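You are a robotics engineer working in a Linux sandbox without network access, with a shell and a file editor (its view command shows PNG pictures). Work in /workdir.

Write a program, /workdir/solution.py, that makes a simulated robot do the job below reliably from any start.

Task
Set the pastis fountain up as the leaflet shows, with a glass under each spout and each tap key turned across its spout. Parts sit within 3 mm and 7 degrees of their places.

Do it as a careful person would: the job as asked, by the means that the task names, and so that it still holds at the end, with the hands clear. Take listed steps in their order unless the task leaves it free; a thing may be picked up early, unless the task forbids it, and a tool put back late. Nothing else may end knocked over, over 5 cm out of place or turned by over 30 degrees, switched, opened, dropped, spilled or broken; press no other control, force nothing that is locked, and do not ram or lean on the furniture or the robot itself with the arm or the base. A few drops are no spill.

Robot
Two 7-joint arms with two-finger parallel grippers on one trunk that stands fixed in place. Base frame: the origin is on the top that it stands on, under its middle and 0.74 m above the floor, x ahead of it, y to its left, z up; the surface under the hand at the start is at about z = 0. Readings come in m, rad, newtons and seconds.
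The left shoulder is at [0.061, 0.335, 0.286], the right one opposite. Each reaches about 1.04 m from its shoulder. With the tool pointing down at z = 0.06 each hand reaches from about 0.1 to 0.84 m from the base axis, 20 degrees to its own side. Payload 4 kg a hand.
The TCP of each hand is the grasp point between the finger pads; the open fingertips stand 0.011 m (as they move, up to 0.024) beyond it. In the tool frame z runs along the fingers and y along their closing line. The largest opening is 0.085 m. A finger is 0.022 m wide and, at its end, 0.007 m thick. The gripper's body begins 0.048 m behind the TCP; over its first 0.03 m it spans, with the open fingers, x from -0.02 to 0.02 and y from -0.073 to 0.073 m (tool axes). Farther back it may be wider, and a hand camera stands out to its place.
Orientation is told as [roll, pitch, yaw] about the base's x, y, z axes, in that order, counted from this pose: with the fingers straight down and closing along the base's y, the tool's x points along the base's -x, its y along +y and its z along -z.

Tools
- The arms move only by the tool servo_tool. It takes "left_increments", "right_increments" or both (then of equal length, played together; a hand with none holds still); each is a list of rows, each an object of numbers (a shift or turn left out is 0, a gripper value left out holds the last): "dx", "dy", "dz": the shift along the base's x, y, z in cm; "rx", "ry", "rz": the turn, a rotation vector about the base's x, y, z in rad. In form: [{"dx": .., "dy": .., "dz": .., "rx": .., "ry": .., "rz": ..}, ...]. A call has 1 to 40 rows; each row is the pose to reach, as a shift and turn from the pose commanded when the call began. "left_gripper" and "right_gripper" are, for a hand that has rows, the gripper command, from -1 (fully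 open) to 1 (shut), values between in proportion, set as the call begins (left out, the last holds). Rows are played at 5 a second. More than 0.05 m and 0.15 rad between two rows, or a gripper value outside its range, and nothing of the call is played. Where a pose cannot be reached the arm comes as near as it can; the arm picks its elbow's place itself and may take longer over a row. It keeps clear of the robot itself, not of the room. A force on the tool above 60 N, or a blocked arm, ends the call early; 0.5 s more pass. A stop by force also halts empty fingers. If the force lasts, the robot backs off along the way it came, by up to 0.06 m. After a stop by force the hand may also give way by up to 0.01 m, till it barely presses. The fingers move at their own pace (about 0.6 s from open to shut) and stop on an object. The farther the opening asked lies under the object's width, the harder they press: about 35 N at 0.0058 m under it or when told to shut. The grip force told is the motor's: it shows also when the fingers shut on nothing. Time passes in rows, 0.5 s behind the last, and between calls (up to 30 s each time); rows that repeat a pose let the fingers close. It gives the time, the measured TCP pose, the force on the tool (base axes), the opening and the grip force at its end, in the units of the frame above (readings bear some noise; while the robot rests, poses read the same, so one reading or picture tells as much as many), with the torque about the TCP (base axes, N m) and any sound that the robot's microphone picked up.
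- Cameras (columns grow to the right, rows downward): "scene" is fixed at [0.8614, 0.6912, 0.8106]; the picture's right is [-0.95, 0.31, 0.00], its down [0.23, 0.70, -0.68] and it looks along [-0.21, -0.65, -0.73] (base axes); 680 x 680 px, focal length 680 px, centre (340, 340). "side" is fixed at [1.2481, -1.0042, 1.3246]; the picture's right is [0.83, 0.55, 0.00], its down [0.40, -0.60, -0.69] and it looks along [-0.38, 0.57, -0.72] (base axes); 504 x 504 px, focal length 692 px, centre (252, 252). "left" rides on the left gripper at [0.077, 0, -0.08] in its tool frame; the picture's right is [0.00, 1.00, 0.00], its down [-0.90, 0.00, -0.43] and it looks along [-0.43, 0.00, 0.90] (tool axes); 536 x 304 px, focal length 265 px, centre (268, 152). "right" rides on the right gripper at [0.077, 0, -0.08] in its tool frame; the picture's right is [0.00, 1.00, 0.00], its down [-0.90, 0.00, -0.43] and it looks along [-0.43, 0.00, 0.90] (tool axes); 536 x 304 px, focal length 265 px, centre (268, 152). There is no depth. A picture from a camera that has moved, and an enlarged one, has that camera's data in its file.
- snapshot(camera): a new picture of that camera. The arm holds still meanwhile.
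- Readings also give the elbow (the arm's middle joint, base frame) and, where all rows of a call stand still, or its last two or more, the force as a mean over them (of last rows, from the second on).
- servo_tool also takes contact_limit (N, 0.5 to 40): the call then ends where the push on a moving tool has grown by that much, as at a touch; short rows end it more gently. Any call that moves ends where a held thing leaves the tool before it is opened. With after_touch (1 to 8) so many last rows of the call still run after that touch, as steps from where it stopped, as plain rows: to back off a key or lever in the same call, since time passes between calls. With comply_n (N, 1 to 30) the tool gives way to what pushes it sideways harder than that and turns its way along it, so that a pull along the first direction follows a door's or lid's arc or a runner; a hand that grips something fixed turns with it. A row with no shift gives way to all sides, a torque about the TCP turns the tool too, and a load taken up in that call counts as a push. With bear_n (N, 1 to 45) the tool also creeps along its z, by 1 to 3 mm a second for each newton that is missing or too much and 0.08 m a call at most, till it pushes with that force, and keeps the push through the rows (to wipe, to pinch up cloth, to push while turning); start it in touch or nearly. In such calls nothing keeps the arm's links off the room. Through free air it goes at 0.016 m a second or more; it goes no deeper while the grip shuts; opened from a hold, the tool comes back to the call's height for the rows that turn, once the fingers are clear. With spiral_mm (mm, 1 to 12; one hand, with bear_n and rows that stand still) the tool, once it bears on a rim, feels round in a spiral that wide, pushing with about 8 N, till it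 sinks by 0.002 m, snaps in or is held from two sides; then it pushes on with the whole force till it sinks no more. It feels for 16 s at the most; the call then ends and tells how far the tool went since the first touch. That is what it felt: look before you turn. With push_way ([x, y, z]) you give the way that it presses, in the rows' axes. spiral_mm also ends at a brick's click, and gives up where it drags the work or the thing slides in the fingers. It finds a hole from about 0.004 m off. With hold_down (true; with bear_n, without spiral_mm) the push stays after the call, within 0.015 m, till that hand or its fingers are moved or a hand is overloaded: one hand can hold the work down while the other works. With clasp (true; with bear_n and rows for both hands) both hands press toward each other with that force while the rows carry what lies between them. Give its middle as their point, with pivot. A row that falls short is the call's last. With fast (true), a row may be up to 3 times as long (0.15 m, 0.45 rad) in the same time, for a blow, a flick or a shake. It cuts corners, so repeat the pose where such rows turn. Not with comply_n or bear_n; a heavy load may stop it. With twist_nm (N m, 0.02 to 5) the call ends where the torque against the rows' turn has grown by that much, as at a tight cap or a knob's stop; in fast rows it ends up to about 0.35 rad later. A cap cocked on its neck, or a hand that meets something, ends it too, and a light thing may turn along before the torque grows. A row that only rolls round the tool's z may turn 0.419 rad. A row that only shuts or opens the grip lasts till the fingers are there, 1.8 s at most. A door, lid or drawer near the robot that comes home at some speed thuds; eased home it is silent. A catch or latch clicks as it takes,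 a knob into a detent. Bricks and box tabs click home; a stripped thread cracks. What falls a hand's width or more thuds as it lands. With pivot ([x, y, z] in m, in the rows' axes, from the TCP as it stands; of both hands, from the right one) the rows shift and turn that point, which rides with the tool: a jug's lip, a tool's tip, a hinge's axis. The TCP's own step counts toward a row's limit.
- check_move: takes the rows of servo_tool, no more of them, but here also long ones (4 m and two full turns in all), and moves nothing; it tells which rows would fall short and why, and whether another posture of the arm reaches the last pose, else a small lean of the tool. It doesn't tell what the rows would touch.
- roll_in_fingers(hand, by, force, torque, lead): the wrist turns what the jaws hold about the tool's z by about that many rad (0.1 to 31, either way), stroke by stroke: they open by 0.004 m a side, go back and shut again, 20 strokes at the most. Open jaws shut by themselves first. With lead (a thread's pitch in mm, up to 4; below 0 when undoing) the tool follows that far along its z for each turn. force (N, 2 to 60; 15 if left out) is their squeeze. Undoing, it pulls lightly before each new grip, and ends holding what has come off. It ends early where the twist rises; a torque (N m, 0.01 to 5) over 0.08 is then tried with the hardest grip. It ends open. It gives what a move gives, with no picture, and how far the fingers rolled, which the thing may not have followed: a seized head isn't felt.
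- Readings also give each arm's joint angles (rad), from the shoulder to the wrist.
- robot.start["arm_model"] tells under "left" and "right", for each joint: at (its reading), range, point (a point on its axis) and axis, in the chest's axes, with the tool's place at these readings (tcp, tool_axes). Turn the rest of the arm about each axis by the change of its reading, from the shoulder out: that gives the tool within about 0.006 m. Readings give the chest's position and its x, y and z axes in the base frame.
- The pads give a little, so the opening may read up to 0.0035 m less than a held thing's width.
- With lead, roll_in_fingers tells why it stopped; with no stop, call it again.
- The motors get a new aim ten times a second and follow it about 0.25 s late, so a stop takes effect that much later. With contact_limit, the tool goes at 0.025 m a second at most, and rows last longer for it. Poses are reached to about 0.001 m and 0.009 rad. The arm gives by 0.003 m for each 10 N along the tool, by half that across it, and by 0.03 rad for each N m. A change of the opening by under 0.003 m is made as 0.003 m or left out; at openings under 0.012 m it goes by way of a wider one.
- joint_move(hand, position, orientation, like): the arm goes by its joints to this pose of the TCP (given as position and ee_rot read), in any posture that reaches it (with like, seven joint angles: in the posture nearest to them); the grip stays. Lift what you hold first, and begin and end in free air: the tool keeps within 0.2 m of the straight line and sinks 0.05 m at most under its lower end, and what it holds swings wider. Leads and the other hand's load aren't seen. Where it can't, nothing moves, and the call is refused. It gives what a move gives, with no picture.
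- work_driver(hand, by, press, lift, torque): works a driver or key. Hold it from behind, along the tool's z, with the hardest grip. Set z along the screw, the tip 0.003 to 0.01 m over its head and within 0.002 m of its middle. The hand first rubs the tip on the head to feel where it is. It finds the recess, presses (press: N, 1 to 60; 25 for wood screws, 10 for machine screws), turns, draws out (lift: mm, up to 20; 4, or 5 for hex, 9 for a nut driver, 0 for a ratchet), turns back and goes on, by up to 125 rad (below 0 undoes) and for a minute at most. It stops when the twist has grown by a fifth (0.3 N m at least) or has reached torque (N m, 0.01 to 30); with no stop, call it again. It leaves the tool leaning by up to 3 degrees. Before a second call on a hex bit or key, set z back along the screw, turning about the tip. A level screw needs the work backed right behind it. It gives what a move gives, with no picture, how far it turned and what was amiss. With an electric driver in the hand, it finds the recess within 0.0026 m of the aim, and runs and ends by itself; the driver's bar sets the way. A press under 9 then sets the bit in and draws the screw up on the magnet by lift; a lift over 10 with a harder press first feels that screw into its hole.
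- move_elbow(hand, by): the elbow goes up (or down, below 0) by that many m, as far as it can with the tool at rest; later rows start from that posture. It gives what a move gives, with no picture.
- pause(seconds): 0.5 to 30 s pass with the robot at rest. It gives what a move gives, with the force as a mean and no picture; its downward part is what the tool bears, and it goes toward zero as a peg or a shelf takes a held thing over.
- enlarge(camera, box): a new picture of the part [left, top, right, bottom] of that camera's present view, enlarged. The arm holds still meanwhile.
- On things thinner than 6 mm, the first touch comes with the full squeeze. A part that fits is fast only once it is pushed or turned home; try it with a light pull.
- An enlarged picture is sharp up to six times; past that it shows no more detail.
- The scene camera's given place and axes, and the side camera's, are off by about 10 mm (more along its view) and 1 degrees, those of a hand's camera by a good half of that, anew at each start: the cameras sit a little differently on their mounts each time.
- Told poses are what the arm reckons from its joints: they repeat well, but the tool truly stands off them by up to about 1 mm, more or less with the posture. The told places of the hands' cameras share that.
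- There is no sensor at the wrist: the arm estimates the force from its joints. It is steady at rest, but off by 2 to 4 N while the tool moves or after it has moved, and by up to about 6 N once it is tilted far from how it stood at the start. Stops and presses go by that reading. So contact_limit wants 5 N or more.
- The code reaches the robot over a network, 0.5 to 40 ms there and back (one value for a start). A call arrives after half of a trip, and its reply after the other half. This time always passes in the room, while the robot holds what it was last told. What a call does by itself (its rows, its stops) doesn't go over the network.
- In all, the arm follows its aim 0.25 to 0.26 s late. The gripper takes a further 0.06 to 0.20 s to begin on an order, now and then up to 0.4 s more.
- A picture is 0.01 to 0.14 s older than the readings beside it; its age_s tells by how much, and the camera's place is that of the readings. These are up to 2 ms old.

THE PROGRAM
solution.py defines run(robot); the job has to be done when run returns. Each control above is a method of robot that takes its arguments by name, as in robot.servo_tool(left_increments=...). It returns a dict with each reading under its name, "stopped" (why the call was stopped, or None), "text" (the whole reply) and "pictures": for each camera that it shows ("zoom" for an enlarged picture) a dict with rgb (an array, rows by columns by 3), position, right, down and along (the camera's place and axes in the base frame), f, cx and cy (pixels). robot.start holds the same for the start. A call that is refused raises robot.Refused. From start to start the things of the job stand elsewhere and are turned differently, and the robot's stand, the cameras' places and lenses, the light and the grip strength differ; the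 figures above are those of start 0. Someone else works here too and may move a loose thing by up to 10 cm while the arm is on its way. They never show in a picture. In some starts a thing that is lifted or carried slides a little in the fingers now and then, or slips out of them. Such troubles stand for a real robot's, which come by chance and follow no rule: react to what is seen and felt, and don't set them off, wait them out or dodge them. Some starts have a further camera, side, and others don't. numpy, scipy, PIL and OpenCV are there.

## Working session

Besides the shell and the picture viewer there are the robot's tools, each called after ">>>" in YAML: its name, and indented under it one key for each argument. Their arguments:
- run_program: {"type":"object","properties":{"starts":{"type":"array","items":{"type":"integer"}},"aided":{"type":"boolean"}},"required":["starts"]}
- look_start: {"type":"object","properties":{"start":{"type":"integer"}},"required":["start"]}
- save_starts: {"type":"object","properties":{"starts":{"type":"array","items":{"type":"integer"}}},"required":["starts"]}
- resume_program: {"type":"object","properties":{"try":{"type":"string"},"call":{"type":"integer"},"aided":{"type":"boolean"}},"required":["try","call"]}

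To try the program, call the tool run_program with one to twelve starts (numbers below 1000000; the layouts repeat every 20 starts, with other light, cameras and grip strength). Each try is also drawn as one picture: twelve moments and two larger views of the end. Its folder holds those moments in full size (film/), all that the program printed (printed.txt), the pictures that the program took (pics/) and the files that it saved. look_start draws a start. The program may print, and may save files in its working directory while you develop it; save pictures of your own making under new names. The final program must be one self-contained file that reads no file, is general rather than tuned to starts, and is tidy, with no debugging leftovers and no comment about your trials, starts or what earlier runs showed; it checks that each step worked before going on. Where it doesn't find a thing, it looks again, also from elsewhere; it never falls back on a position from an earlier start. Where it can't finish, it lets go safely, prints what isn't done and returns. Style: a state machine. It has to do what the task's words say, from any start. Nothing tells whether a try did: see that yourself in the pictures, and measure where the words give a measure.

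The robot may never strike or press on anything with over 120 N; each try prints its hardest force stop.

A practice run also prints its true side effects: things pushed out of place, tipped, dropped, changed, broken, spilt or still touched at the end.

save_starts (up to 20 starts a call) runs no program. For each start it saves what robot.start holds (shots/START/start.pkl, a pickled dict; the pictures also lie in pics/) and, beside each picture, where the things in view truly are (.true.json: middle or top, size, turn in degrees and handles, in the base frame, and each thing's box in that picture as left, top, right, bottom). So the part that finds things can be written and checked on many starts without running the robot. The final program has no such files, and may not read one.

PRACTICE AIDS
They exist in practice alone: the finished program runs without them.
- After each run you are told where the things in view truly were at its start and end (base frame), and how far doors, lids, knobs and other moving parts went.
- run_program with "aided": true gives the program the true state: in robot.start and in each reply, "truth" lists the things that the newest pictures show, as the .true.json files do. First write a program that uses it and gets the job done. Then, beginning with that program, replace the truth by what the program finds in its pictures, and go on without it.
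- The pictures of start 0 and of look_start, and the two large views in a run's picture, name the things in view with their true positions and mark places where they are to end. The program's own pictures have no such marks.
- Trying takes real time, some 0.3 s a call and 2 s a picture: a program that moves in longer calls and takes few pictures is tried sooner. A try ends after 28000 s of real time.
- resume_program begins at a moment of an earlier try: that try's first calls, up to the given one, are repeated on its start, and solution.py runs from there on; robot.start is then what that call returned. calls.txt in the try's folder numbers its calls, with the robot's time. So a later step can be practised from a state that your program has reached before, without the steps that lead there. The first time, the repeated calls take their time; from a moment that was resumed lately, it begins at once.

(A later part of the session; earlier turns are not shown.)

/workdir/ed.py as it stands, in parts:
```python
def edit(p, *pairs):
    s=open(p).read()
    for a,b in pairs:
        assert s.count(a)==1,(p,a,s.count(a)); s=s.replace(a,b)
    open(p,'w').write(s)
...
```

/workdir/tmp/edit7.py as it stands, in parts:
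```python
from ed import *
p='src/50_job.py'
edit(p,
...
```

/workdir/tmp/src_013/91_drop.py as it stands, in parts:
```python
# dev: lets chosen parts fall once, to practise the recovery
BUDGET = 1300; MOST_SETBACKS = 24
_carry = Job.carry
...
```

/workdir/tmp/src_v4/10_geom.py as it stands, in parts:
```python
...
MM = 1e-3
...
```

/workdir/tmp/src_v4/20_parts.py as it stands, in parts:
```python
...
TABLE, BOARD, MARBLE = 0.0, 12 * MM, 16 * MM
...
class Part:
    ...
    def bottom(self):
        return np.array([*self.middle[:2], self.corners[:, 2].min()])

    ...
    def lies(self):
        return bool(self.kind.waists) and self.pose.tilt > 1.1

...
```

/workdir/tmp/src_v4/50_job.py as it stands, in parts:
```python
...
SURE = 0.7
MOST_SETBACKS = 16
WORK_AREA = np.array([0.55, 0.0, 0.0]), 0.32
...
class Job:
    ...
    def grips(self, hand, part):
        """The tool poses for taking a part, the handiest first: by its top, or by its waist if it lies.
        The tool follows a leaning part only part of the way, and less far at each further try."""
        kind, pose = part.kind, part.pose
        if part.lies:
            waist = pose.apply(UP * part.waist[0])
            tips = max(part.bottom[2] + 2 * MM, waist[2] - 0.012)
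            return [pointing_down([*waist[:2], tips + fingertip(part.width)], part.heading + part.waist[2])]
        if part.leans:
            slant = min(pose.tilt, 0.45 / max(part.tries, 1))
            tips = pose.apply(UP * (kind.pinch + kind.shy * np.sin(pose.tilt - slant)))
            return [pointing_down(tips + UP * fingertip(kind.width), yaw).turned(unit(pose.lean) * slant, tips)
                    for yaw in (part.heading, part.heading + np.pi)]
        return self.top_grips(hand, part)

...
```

View /workdir/tmp/k1.png

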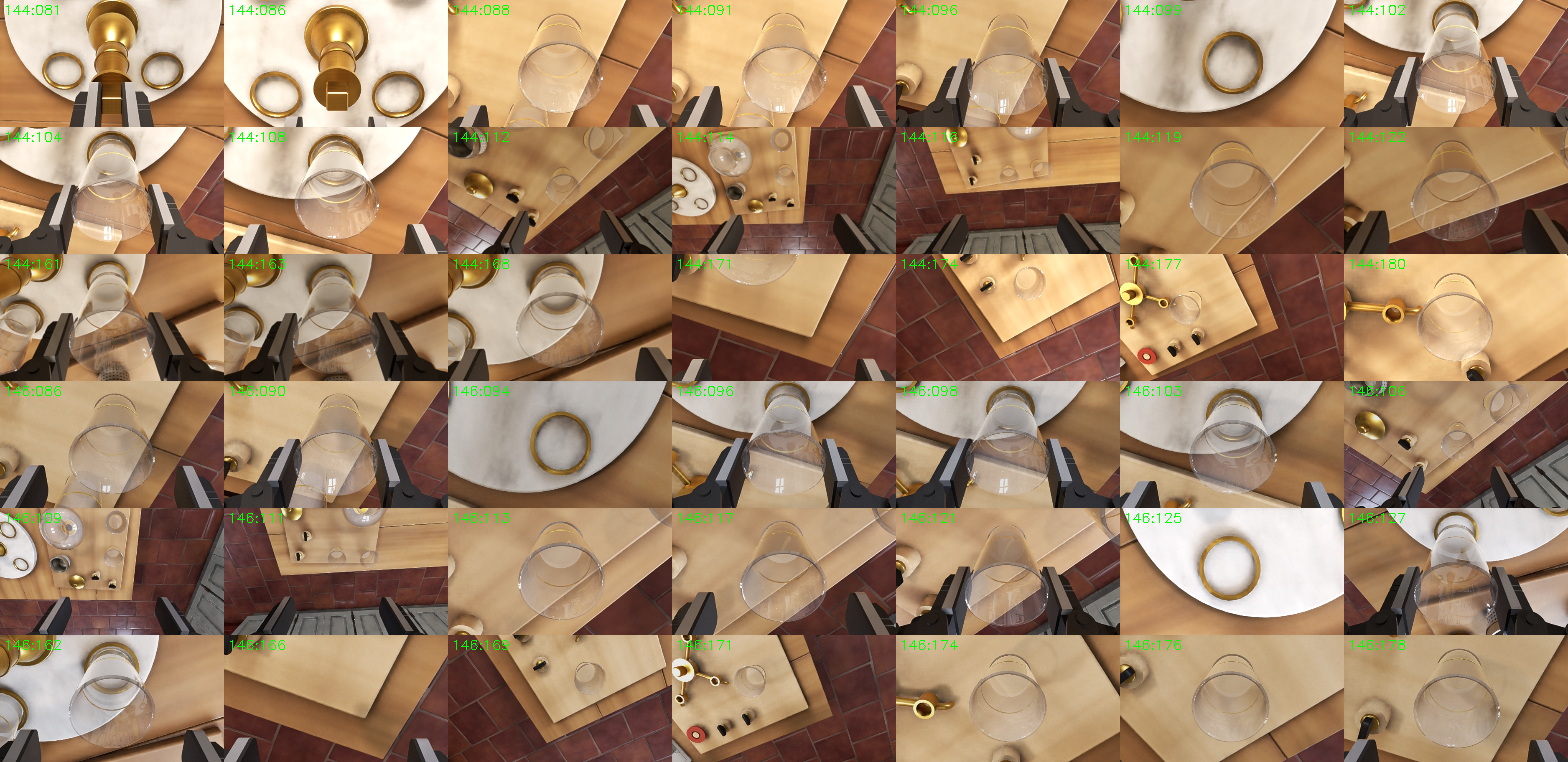

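>>> run_program:
  starts: [150,151,152,153,154,155,156,157,158,159]

```text
start 150: the program ran to its end; ended at 648 s after 399 calls; force stops 0; side effects: none; picture: runs/053_start150/film.png
truly, at the start (base frame, m): fountain foot middle [0.577, 0.036, 0.021], turned 91.0 degrees; fountain stem middle [0.698, -0.144, 0.063], turned 90.0 degrees; pastis glass middle [0.451, 0.422, 0.049], turned 94.0 degrees; pastis glass middle [0.698, -0.322, 0.049], turned 90.0 degrees; pastis glass middle [0.698, -0.232, 0.049], turned 90.0 degrees; pastis glass middle [0.541, 0.428, 0.049], turned 94.0 degrees; tap crown middle [0.555, -0.182, 0.035], turned 90.0 degrees; tap key middle [0.66, 0.441, 0.033], turned 94.0 degrees; tap key middle [0.615, -0.317, 0.033], turned 90.0 degrees; tap key middle [0.555, -0.317, 0.033], turned 90.0 degrees; tap key middle [0.635, 0.38, 0.033], turned 94.0 degrees; red seal middle [0.485, -0.307, 0.025], turned 90.0 degrees; glass globe middle [0.485, 0.289, 0.067], turned 94.0 degrees; ice strainer middle [0.599, 0.262, 0.033], turned 94.0 degrees; fountain lid middle [0.674, 0.311, 0.03], turned 94.0 degrees; fountain leaflet middle [0.285, -0.122, 0.133], turned 86.0 degrees
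truly, at the end (base frame, m): fountain foot middle [0.577, 0.036, 0.021], turned 91.0 degrees; fountain stem middle [0.577, 0.036, 0.071], turned 91.0 degrees; pastis glass middle [0.519, 0.092, 0.053], turned 93.0 degrees; pastis glass middle [0.522, -0.022, 0.053], turned 90.0 degrees; pastis glass middle [0.634, -0.018, 0.053], turned 90.0 degrees; pastis glass middle [0.632, 0.094, 0.053], turned 116.0 degrees; tap crown middle [0.577, 0.036, 0.131], turned 91.0 degrees; tap key middle [0.533, 0.078, 0.135], turned 46.0 degrees; tap key middle [0.62, -0.006, 0.135], turned 47.0 degrees; tap key middle [0.536, -0.007, 0.135], turned 136.0 degrees; tap key middle [0.618, 0.08, 0.135], turned 136.0 degrees; red seal middle [0.577, 0.036, 0.136], turned 87.0 degrees; glass globe middle [0.577, 0.036, 0.193], turned 94.0 degrees; ice strainer middle [0.577, 0.035, 0.241], turned 94.0 degrees; fountain lid middle [0.577, 0.036, 0.271], turned 93.0 degrees; dark fountain parts board middle [0.562, 0.34, 0.015], turned 94.0 degrees
The fountain is set up.

start 151: the program ran to its end; ended at 758 s after 444 calls; force stops 0; side effects: none; picture: runs/053_start151/film.png
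truly, at the start (base frame, m): fountain foot middle [0.571, 0.034, 0.021], turned 90.0 degrees; fountain stem middle [0.698, -0.144, 0.063], turned 90.0 degrees; pastis glass middle [0.484, 0.413, 0.049], turned 93.0 degrees; pastis glass middle [0.698, -0.322, 0.049], turned 90.0 degrees; pastis glass middle [0.698, -0.232, 0.049], turned 90.0 degrees; pastis glass middle [0.573, 0.419, 0.049], turned 93.0 degrees; tap crown middle [0.555, -0.182, 0.035], turned 90.0 degrees; tap key middle [0.693, 0.431, 0.033], turned 93.0 degrees; tap key middle [0.615, -0.317, 0.033], turned 90.0 degrees; tap key middle [0.555, -0.317, 0.033], turned 90.0 degrees; tap key middle [0.666, 0.369, 0.033], turned 93.0 degrees; red seal middle [0.485, -0.307, 0.025], turned 90.0 degrees; glass globe middle [0.516, 0.28, 0.067], turned 93.0 degrees; ice strainer middle [0.63, 0.252, 0.033], turned 93.0 degrees; fountain lid middle [0.706, 0.3, 0.03], turned 93.0 degrees; fountain leaflet middle [0.299, -0.153, 0.133], turned 83.0 degrees
truly, at the end (base frame, m): fountain foot middle [0.571, 0.034, 0.021], turned 90.0 degrees; fountain stem middle [0.571, 0.034, 0.071], turned 90.0 degrees; pastis glass middle [0.515, 0.089, 0.053], turned 93.0 degrees; pastis glass middle [0.515, -0.023, 0.053], turned 90.0 degrees; pastis glass middle [0.628, -0.023, 0.053], turned 93.0 degrees; pastis glass middle [0.628, 0.091, 0.053], turned 116.0 degrees; tap crown middle [0.571, 0.034, 0.131], turned 90.0 degrees; tap key middle [0.529, 0.076, 0.135], turned 45.0 degrees; tap key middle [0.614, -0.008, 0.135], turned 45.0 degrees; tap key middle [0.529, -0.008, 0.135], turned 135.0 degrees; tap key middle [0.613, 0.077, 0.135], turned 137.0 degrees; red seal middle [0.57, 0.033, 0.136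], turned 87.0 degrees; glass globe middle [0.572, 0.033, 0.193], turned 93.0 degrees; ice strainer middle [0.572, 0.034, 0.241], turned 93.0 degrees; fountain lid middle [0.572, 0.034, 0.271], turned 93.0 degrees; dark fountain parts board middle [0.594, 0.33, 0.015], turned 93.0 degrees
descend: the glass is not where it was
line_up: the globe slid in the fingers
The fountain is set up.

start 152: the program ran to its end; ended at 694 s after 417 calls; force stops 0; side effects: none; picture: runs/053_start152/film.png
truly, at the start (base frame, m): fountain foot middle [0.608, 0.056, 0.021], turned 93.0 degrees; fountain stem middle [0.69, -0.147, 0.063], turned 92.0 degrees; pastis glass middle [0.459, 0.413, 0.049], turned 93.0 degrees; pastis glass middle [0.696, -0.325, 0.049], turned 92.0 degrees; pastis glass middle [0.693, -0.235, 0.049], turned 92.0 degrees; pastis glass middle [0.549, 0.417, 0.049], turned 93.0 degrees; tap crown middle [0.548, -0.19, 0.035], turned 92.0 degrees; tap key middle [0.668, 0.427, 0.033], turned 93.0 degrees; tap key middle [0.613, -0.323, 0.033], turned 92.0 degrees; tap key middle [0.553, -0.325, 0.033], turned 92.0 degrees; tap key middle [0.641, 0.366, 0.033], turned 93.0 degrees; red seal middle [0.483, -0.318, 0.025], turned 92.0 degrees; glass globe middle [0.49, 0.279, 0.067], turned 93.0 degrees; ice strainer middle [0.603, 0.249, 0.033], turned 93.0 degrees; fountain lid middle [0.679, 0.297, 0.03], turned 93.0 degrees; fountain leaflet middle [0.283, -0.157, 0.133], turned 80.0 degrees
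truly, at the end (base frame, m): fountain foot middle [0.608, 0.056, 0.021], turned 93.0 degrees; fountain stem middle [0.609, 0.056, 0.071], turned 93.0 degrees; pastis glass middle [0.549, 0.11, 0.053], turned 93.0 degrees; pastis glass middle [0.555, -0.003, 0.053], turned 99.0 degrees; pastis glass middle [0.669, 0.002, 0.053], turned 92.0 degrees; pastis glass middle [0.662, 0.116, 0.053], turned 113.0 degrees; tap crown middle [0.608, 0.056, 0.131], turned 93.0 degrees; tap key middle [0.564, 0.097, 0.135], turned 48.0 degrees; tap key middle [0.653, 0.016, 0.135], turned 48.0 degrees; tap key middle [0.568, 0.012, 0.135], turned 139.0 degrees; tap key middle [0.649, 0.1, 0.135], turned 138.0 degrees; red seal middle [0.608, 0.056, 0.136], turned 93.0 degrees; glass globe middle [0.608, 0.056, 0.193], turned 95.0 degrees; ice strainer middle [0.608, 0.056, 0.241], turned 93.0 degrees; fountain lid middle [0.608, 0.056, 0.271], turned 92.0 degrees; dark fountain parts board middle [0.568, 0.328, 0.015], turned 93.0 degrees
carry: the glass has left the fingers
The fountain is set up.

start 153: the program ran to its end; ended at 679 s after 404 calls; force stops 0; side effects: none; picture: runs/053_start153/film.png
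truly, at the start (base frame, m): fountain foot middle [0.575, 0.057, 0.021], turned 83.0 degrees; fountain stem middle [0.698, -0.15, 0.063], turned 87.0 degrees; pastis glass middle [0.49, 0.422, 0.049], turned 90.0 degrees; pastis glass middle [0.689, -0.328, 0.049], turned 87.0 degrees; pastis glass middle [0.693, -0.238, 0.049], turned 87.0 degrees; pastis glass middle [0.58, 0.422, 0.049], turned 90.0 degrees; tap crown middle [0.553, -0.181, 0.035], turned 87.0 degrees; tap key middle [0.7, 0.427, 0.033], turned 90.0 degrees; tap key middle [0.606, -0.319, 0.033], turned 87.0 degrees; tap key middle [0.546, -0.316, 0.033], turned 87.0 degrees; tap key middle [0.67, 0.367, 0.033], turned 90.0 degrees; red seal middle [0.477, -0.302, 0.025], turned 87.0 degrees; glass globe middle [0.515, 0.287, 0.067], turned 90.0 degrees; ice strainer middle [0.627, 0.252, 0.033], turned 90.0 degrees; fountain lid middle [0.705, 0.296, 0.03], turned 90.0 degrees; fountain leaflet middle [0.312, -0.135, 0.133], turned 85.0 degrees
truly, at the end (base frame, m): fountain foot middle [0.575, 0.057, 0.021], turned 83.0 degrees; fountain stem middle [0.575, 0.057, 0.071], turned 83.0 degrees; pastis glass middle [0.526, 0.119, 0.053], turned 90.0 degrees; pastis glass middle [0.511, 0.008, 0.053], turned 87.0 degrees; pastis glass middle [0.624, -0.007, 0.053], turned 86.0 degrees; pastis glass middle [0.638, 0.105, 0.053], turned 113.0 degrees; tap crown middle [0.575, 0.057, 0.131], turned 82.0 degrees; tap key middle [0.538, 0.104, 0.135], turned 38.0 degrees; tap key middle [0.611, 0.009, 0.135], turned 37.0 degrees; tap key middle [0.527, 0.021, 0.135], turned 128.0 degrees; tap key middle [0.622, 0.094, 0.135], turned 128.0 degrees; red seal middle [0.574, 0.057, 0.136], turned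 87.0 degrees; glass globe middle [0.575, 0.056, 0.193], turned 90.0 degrees; ice strainer middle [0.575, 0.057, 0.241], turned 90.0 degrees; fountain lid middle [0.575, 0.056, 0.271], turned 90.0 degrees; dark fountain parts board middle [0.595, 0.332, 0.015], turned 90.0 degrees
The fountain is set up.

start 154: the program ran to its end; ended at 730 s after 422 calls; force stops 0; side effects: none; picture: runs/053_start154/film.png
truly, at the start (base frame, m): fountain foot middle [0.601, 0.048, 0.021], turned 91.0 degrees; fountain stem middle [0.696, -0.138, 0.063], turned 91.0 degrees; pastis glass middle [0.486, 0.406, 0.049], turned 92.0 degrees; pastis glass middle [0.7, -0.316, 0.049], turned 91.0 degrees; pastis glass middle [0.698, -0.226, 0.049], turned 91.0 degrees; pastis glass middle [0.576, 0.409, 0.049], turned 92.0 degrees; tap crown middle [0.554, -0.178, 0.035], turned 91.0 degrees; tap key middle [0.695, 0.419, 0.033], turned 92.0 degrees; tap key middle [0.617, -0.312, 0.033], turned 91.0 degrees; tap key middle [0.557, -0.313, 0.033], turned 91.0 degrees; tap key middle [0.668, 0.358, 0.033], turned 92.0 degrees; red seal middle [0.487, -0.305, 0.025], turned 91.0 degrees; glass globe middle [0.516, 0.272, 0.067], turned 92.0 degrees; ice strainer middle [0.629, 0.241, 0.033], turned 92.0 degrees; fountain lid middle [0.705, 0.288, 0.03], turned 92.0 degrees; fountain leaflet middle [0.292, -0.121, 0.133], turned 81.0 degrees
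truly, at the end (base frame, m): fountain foot middle [0.601, 0.048, 0.021], turned 91.0 degrees; fountain stem middle [0.601, 0.049, 0.071], turned 91.0 degrees; pastis glass middle [0.543, 0.104, 0.053], turned 92.0 degrees; pastis glass middle [0.546, -0.01, 0.053], turned 92.0 degrees; pastis glass middle [0.659, -0.006, 0.053], turned 91.0 degrees; pastis glass middle [0.656, 0.107, 0.053], turned 113.0 degrees; tap crown middle [0.601, 0.049, 0.131], turned 92.0 degrees; tap key middle [0.557, 0.09, 0.135], turned 47.0 degrees; tap key middle [0.644, 0.007, 0.135], turned 46.0 degrees; tap key middle [0.559, 0.005, 0.135], turned 136.0 degrees; tap key middle [0.642, 0.092, 0.135], turned 137.0 degrees; red seal middle [0.601, 0.05, 0.136], turned 91.0 degrees; glass globe middle [0.601, 0.048, 0.193], turned 93.0 degrees; ice strainer middle [0.6, 0.048, 0.241], turned 92.0 degrees; fountain lid middle [0.601, 0.048, 0.271], turned 97.0 degrees; dark fountain parts board middle [0.594, 0.32, 0.015], turned 92.0 degrees
descend: the glass is not where it was
carry: the lid has left the fingers
The fountain is set up.

start 155: the program ran to its end; ended at 632 s after 400 calls; force stops 0; side effects: none; picture: runs/053_start155/film.png
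truly, at the start (base frame, m): fountain foot middle [0.579, 0.043, 0.021], turned 84.0 degrees; fountain stem middle [0.698, -0.144, 0.063], turned 90.0 degrees; pastis glass middle [0.47, 0.43, 0.049], turned 92.0 degrees; pastis glass middle [0.698, -0.322, 0.049], turned 90.0 degrees; pastis glass middle [0.698, -0.232, 0.049], turned 90.0 degrees; pastis glass middle [0.56, 0.433, 0.049], turned 92.0 degrees; tap crown middle [0.555, -0.182, 0.035], turned 90.0 degrees; tap key middle [0.679, 0.443, 0.033], turned 92.0 degrees; tap key middle [0.615, -0.317, 0.033], turned 90.0 degrees; tap key middle [0.555, -0.317, 0.033], turned 90.0 degrees; tap key middle [0.652, 0.382, 0.033], turned 92.0 degrees; red seal middle [0.485, -0.307, 0.025], turned 90.0 degrees; glass globe middle [0.5, 0.296, 0.067], turned 92.0 degrees; ice strainer middle [0.613, 0.265, 0.033], turned 92.0 degrees; fountain lid middle [0.689, 0.312, 0.03], turned 92.0 degrees; fountain leaflet middle [0.307, -0.164, 0.133], turned 92.0 degrees
truly, at the end (base frame, m): fountain foot middle [0.579, 0.043, 0.021], turned 84.0 degrees; fountain stem middle [0.579, 0.043, 0.071], turned 84.0 degrees; pastis glass middle [0.528, 0.105, 0.053], turned 92.0 degrees; pastis glass middle [0.517, -0.007, 0.053], turned 90.0 degrees; pastis glass middle [0.629, -0.019, 0.053], turned 90.0 degrees; pastis glass middle [0.64, 0.094, 0.053], turned 113.0 degrees; tap crown middle [0.579, 0.043, 0.131], turned 84.0 degrees; tap key middle [0.541, 0.09, 0.135], turned 39.0 degrees; tap key middle [0.617, -0.004, 0.135], turned 39.0 degrees; tap key middle [0.533, 0.005, 0.135], turned 129.0 degrees; tap key middle [0.625, 0.081, 0.135], turned 130.0 degrees; red seal middle [0.579, 0.043, 0.136],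 turned 90.0 degrees; glass globe middle [0.58, 0.043, 0.193], turned 92.0 degrees; ice strainer middle [0.579, 0.042, 0.241], turned 92.0 degrees; fountain lid middle [0.58, 0.042, 0.271], turned 92.0 degrees; dark fountain parts board middle [0.578, 0.344, 0.015], turned 92.0 degrees
The fountain is set up.

start 156: the program ran to its end; ended at 622 s after 397 calls; force stops 0; side effects: none; picture: runs/053_start156/film.png
truly, at the start (base frame, m): fountain foot middle [0.565, 0.04, 0.021], turned 87.0 degrees; fountain stem middle [0.697, -0.164, 0.063], turned 89.0 degrees; pastis glass middle [0.473, 0.424, 0.049], turned 94.0 degrees; pastis glass middle [0.693, -0.342, 0.049], turned 89.0 degrees; pastis glass middle [0.695, -0.252, 0.049], turned 89.0 degrees; pastis glass middle [0.563, 0.429, 0.049], turned 94.0 degrees; tap crown middle [0.553, -0.199, 0.035], turned 89.0 degrees; tap key middle [0.682, 0.442, 0.033], turned 94.0 degrees; tap key middle [0.61, -0.335, 0.033], turned 89.0 degrees; tap key middle [0.55, -0.334, 0.033], turned 89.0 degrees; tap key middle [0.656, 0.381, 0.033], turned 94.0 degrees; red seal middle [0.481, -0.322, 0.025], turned 89.0 degrees; glass globe middle [0.507, 0.29, 0.067], turned 94.0 degrees; ice strainer middle [0.621, 0.263, 0.033], turned 94.0 degrees; fountain lid middle [0.696, 0.312, 0.03], turned 94.0 degrees; fountain leaflet middle [0.316, -0.158, 0.133], turned 93.0 degrees
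truly, at the end (base frame, m): fountain foot middle [0.565, 0.04, 0.021], turned 87.0 degrees; fountain stem middle [0.565, 0.041, 0.071], turned 87.0 degrees; pastis glass middle [0.512, 0.1, 0.053], turned 95.0 degrees; pastis glass middle [0.506, -0.014, 0.053], turned 89.0 degrees; pastis glass middle [0.619, -0.018, 0.053], turned 89.0 degrees; pastis glass middle [0.624, 0.093, 0.053], turned 116.0 degrees; tap crown middle [0.565, 0.04, 0.131], turned 87.0 degrees; tap key middle [0.525, 0.084, 0.135], turned 42.0 degrees; tap key middle [0.606, -0.005, 0.135], turned 42.0 degrees; tap key middle [0.521, 0.0, 0.135], turned 132.0 degrees; tap key middle [0.61, 0.081, 0.135], turned 132.0 degrees; red seal middle [0.564, 0.04, 0.136], turned 89.0 degrees; glass globe middle [0.565, 0.04, 0.193], turned 94.0 degrees; ice strainer middle [0.565, 0.04, 0.241], turned 93.0 degrees; fountain lid middle [0.565, 0.041, 0.271], turned 94.0 degrees; dark fountain parts board middle [0.584, 0.341, 0.015], turned 94.0 degrees
The fountain is set up.

start 157: the program ran to its end; ended at 749 s after 430 calls; force stops 0; side effects: none; picture: runs/053_start157/film.png
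truly, at the start (base frame, m): fountain foot middle [0.564, 0.032, 0.021], turned 89.0 degrees; fountain stem middle [0.697, -0.161, 0.063], turned 91.0 degrees; pastis glass middle [0.454, 0.44, 0.049], turned 90.0 degrees; pastis glass middle [0.7, -0.339, 0.049], turned 91.0 degrees; pastis glass middle [0.698, -0.249, 0.049], turned 91.0 degrees; pastis glass middle [0.544, 0.439, 0.049], turned 90.0 degrees; tap crown middle [0.555, -0.201, 0.035], turned 91.0 degrees; tap key middle [0.664, 0.443, 0.033], turned 90.0 degrees; tap key middle [0.617, -0.335, 0.033], turned 91.0 degrees; tap key middle [0.557, -0.336, 0.033], turned 91.0 degrees; tap key middle [0.633, 0.383, 0.033], turned 90.0 degrees; red seal middle [0.487, -0.327, 0.025], turned 91.0 degrees; glass globe middle [0.478, 0.304, 0.067], turned 90.0 degrees; ice strainer middle [0.59, 0.269, 0.033], turned 90.0 degrees; fountain lid middle [0.668, 0.312, 0.03], turned 90.0 degrees; fountain leaflet middle [0.311, -0.096, 0.133], turned 88.0 degrees
truly, at the end (base frame, m): fountain foot middle [0.564, 0.032, 0.021], turned 89.0 degrees; fountain stem middle [0.564, 0.033, 0.071], turned 89.0 degrees; pastis glass middle [0.509, 0.09, 0.053], turned 89.0 degrees; pastis glass middle [0.507, -0.023, 0.053], turned 91.0 degrees; pastis glass middle [0.62, -0.025, 0.053], turned 91.0 degrees; pastis glass middle [0.622, 0.088, 0.053], turned 112.0 degrees; tap crown middle [0.564, 0.033, 0.131], turned 90.0 degrees; tap key middle [0.522, 0.075, 0.135], turned 44.0 degrees; tap key middle [0.606, -0.01, 0.135], turned 44.0 degrees; tap key middle [0.522, -0.009, 0.135], turned 135.0 degrees; tap key middle [0.607, 0.074, 0.135], turned 134.0 degrees; red seal middle [0.565, 0.033, 0.136],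 turned 91.0 degrees; glass globe middle [0.564, 0.033, 0.193], turned 90.0 degrees; ice strainer middle [0.563, 0.032, 0.241], turned 87.0 degrees; fountain lid middle [0.564, 0.032, 0.271], turned 96.0 degrees; dark fountain parts board middle [0.558, 0.349, 0.015], turned 90.0 degrees
descend: the crown is not where it was
carry: the lid has left the fingers
The fountain is set up.

start 158: the program ran to its end; ended at 687 s after 411 calls; force stops 0; side effects: none; picture: runs/053_start158/film.png
truly, at the start (base frame, m): fountain foot middle [0.584, 0.036, 0.021], turned 92.0 degrees; fountain stem middle [0.687, -0.15, 0.063], turned 91.0 degrees; pastis glass middle [0.491, 0.404, 0.049], turned 87.0 degrees; pastis glass middle [0.689, -0.328, 0.049], turned 91.0 degrees; pastis glass middle [0.688, -0.238, 0.049], turned 91.0 degrees; pastis glass middle [0.581, 0.4, 0.049], turned 87.0 degrees; tap crown middle [0.545, -0.189, 0.035], turned 91.0 degrees; tap key middle [0.701, 0.399, 0.033], turned 87.0 degrees; tap key middle [0.606, -0.324, 0.033], turned 91.0 degrees; tap key middle [0.546, -0.324, 0.033], turned 91.0 degrees; tap key middle [0.668, 0.341, 0.033], turned 87.0 degrees; red seal middle [0.476, -0.315, 0.025], turned 91.0 degrees; glass globe middle [0.509, 0.268, 0.067], turned 87.0 degrees; ice strainer middle [0.619, 0.228, 0.033], turned 87.0 degrees; fountain lid middle [0.699, 0.268, 0.03], turned 87.0 degrees; fountain leaflet middle [0.296, -0.118, 0.133], turned 81.0 degrees
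truly, at the end (base frame, m): fountain foot middle [0.584, 0.036, 0.021], turned 92.0 degrees; fountain stem middle [0.584, 0.037, 0.071], turned 92.0 degrees; pastis glass middle [0.526, 0.091, 0.053], turned 87.0 degrees; pastis glass middle [0.529, -0.021, 0.053], turned 90.0 degrees; pastis glass middle [0.643, -0.019, 0.053], turned 92.0 degrees; pastis glass middle [0.64, 0.094, 0.053], turned 111.0 degrees; tap crown middle [0.585, 0.036, 0.131], turned 92.0 degrees; tap key middle [0.54, 0.077, 0.135], turned 46.0 degrees; tap key middle [0.628, -0.004, 0.135], turned 47.0 degrees; tap key middle [0.544, -0.008, 0.135], turned 137.0 degrees; tap key middle [0.626, 0.08, 0.135], turned 136.0 degrees; red seal middle [0.585, 0.037, 0.136], turned 90.0 degrees; glass globe middle [0.584, 0.036, 0.193], turned 87.0 degrees; ice strainer middle [0.584, 0.036, 0.241], turned 88.0 degrees; fountain lid middle [0.584, 0.036, 0.271], turned 92.0 degrees; dark fountain parts board middle [0.591, 0.309, 0.015], turned 87.0 degrees
descend: the glass is not where it was
The fountain is set up.

start 159: the program ran to its end; ended at 1346 s after 649 calls; force stops 0; side effects: none; picture: runs/053_start159/film.png
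truly, at the start (base frame, m): fountain foot middle [0.579, 0.055, 0.021], turned 86.0 degrees; fountain stem middle [0.698, -0.144, 0.063], turned 90.0 degrees; pastis glass middle [0.451, 0.433, 0.049], turned 89.0 degrees; pastis glass middle [0.698, -0.322, 0.049], turned 90.0 degrees; pastis glass middle [0.698, -0.232, 0.049], turned 90.0 degrees; pastis glass middle [0.541, 0.432, 0.049], turned 89.0 degrees; tap crown middle [0.555, -0.182, 0.035], turned 90.0 degrees; tap key middle [0.661, 0.436, 0.033], turned 89.0 degrees; tap key middle [0.615, -0.317, 0.033], turned 90.0 degrees; tap key middle [0.555, -0.317, 0.033], turned 90.0 degrees; tap key middle [0.63, 0.377, 0.033], turned 89.0 degrees; red seal middle [0.485, -0.307, 0.025], turned 90.0 degrees; glass globe middle [0.474, 0.298, 0.067], turned 89.0 degrees; ice strainer middle [0.586, 0.262, 0.033], turned 89.0 degrees; fountain lid middle [0.664, 0.305, 0.03], turned 89.0 degrees; fountain leaflet middle [0.315, -0.163, 0.133], turned 90.0 degrees
truly, at the end (base frame, m): fountain foot middle [0.579, 0.055, 0.021], turned 86.0 degrees; fountain stem middle [0.579, 0.054, 0.071], turned -94.0 degrees; pastis glass middle [0.526, 0.115, 0.053], turned 89.0 degrees; pastis glass middle [0.52, 0.002, 0.053], turned 90.0 degrees; pastis glass middle [0.632, -0.005, 0.053], turned 90.0 degrees; pastis glass middle [0.639, 0.107, 0.053], turned 112.0 degrees; tap crown middle [0.579, 0.055, 0.131], turned 86.0 degrees; tap key middle [0.54, 0.1, 0.135], turned 41.0 degrees; tap key middle [0.619, 0.009, 0.135], turned 41.0 degrees; tap key middle [0.535, 0.015, 0.135], turned 130.0 degrees; tap key middle [0.625, 0.094, 0.135], turned 131.0 degrees; red seal middle [0.58, 0.055, 0.136],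 turned 76.0 degrees; glass globe middle [0.579, 0.055, 0.193], turned 89.0 degrees; ice strainer middle [0.579, 0.054, 0.241], turned 89.0 degrees; fountain lid middle [0.579, 0.054, 0.271], turned 91.0 degrees; dark fountain parts board middle [0.555, 0.342, 0.015], turned 89.0 degrees
carry: the stem has left the fingers
grasp: the fingers met something beside the stem
grasp: the fingers met something beside the stem
grasp: the fingers met something beside the stem
grasp: the fingers met something beside the stem
grasp: the fingers met something beside the stem
grasp: the fingers met something beside the stem
grasp: the fingers met something beside the stem
grasp: the fingers met something beside the stem
grasp: the fingers met something beside the stem
grasp: the fingers met something beside the stem
grasp: the right hand did not get there: out of reach
put_back: the stem has left the fingers
carry: the seal has left the fingers
The fountain is set up.
```

```bash
cd /workdir; cat > tmp/k5.py <<'E'
import cv2,numpy as np,glob,os,sys
rows=[]
fs=[f for f in sorted(glob.glob('runs/053_start159/pics/*.png')) if int(os.path.basename(f)[:3])>=55]
for k in range(0,30,5):
    ims=[]
    for f in fs[k:k+5]:
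        im=cv2.resize(cv2.imread(f),(300,170)); cv2.putText(im,f'{os.path.basename(f)[:3]}',(3,14),0,0.45,(0,255,0),1); ims.append(im)
    rows.append(np.hstack(ims))
cv2.imwrite('tmp/k1.png',np.vstack(rows))
E
python tmp/k5.py
```

```text
(no output)
```

View /workdir/tmp/k1.png

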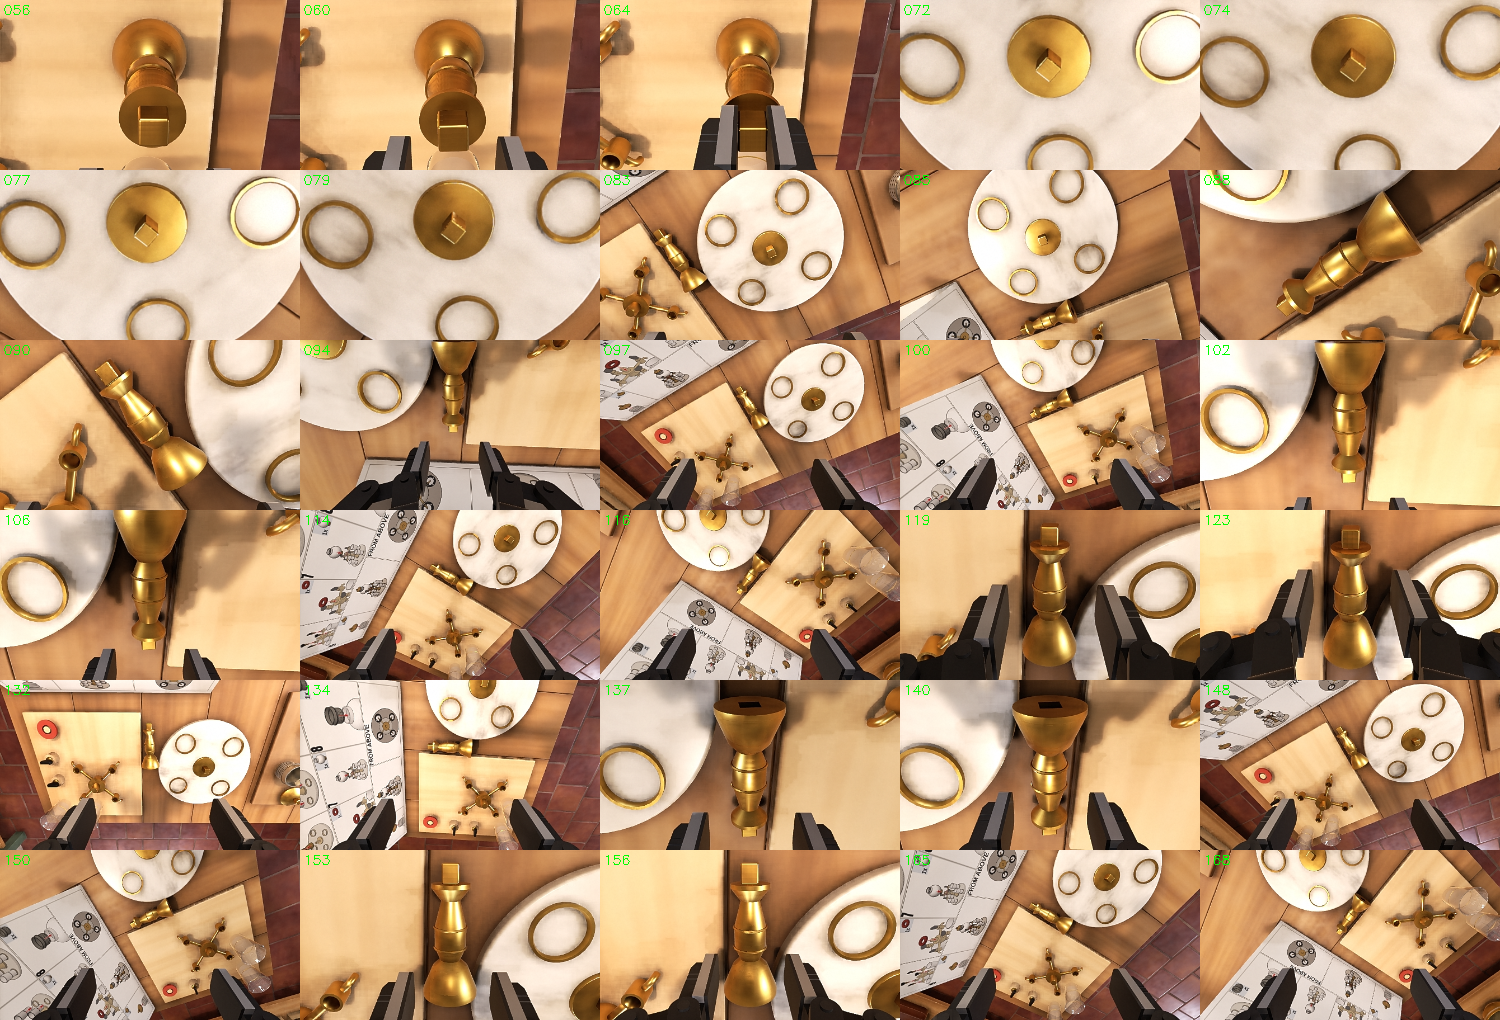

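```bash
cd /workdir; python - <<'E'
from ed import *
edit('src/50_job.py',
('''            tips = max(part.bottom[2] + 2 * MM, waist[2] - 0.012)
''','''            tips = max(part.bottom[2] + 2 * MM, waist[2] - 0.012, min(waist[2] - 4 * MM, BOARD + 1.5 * MM))
'''),
('''        """The tool poses for taking a part, the handiest first: by its top, or by its waist if it lies.
        The tool follows a leaning part only part of the way, and less far at each further try."""
''','''        """The tool poses for taking a part, the handiest first: by its top, or by its waist if it lies, with
        the fingertips over the height of a board that may be beside it.
        The tool follows a leaning part only part of the way, and less far at each further try."""
'''),
('MOST_SETBACKS = 16','MOST_SETBACKS = 24'))
E
cat > tmp/87_quiet.py <<'E'

BUDGET = 1200
_run = run
def run(robot):
    import contextlib
    with contextlib.redirect_stdout(io.StringIO()) as out: _run(robot)
    open('all.txt', 'w').write(out.getvalue())
    print('\n'.join(l for l in out.getvalue().split('\n') if not l.startswith('  ')))
E
./build.sh tmp/87_quiet.py
```

```text
1726 solution.py
```

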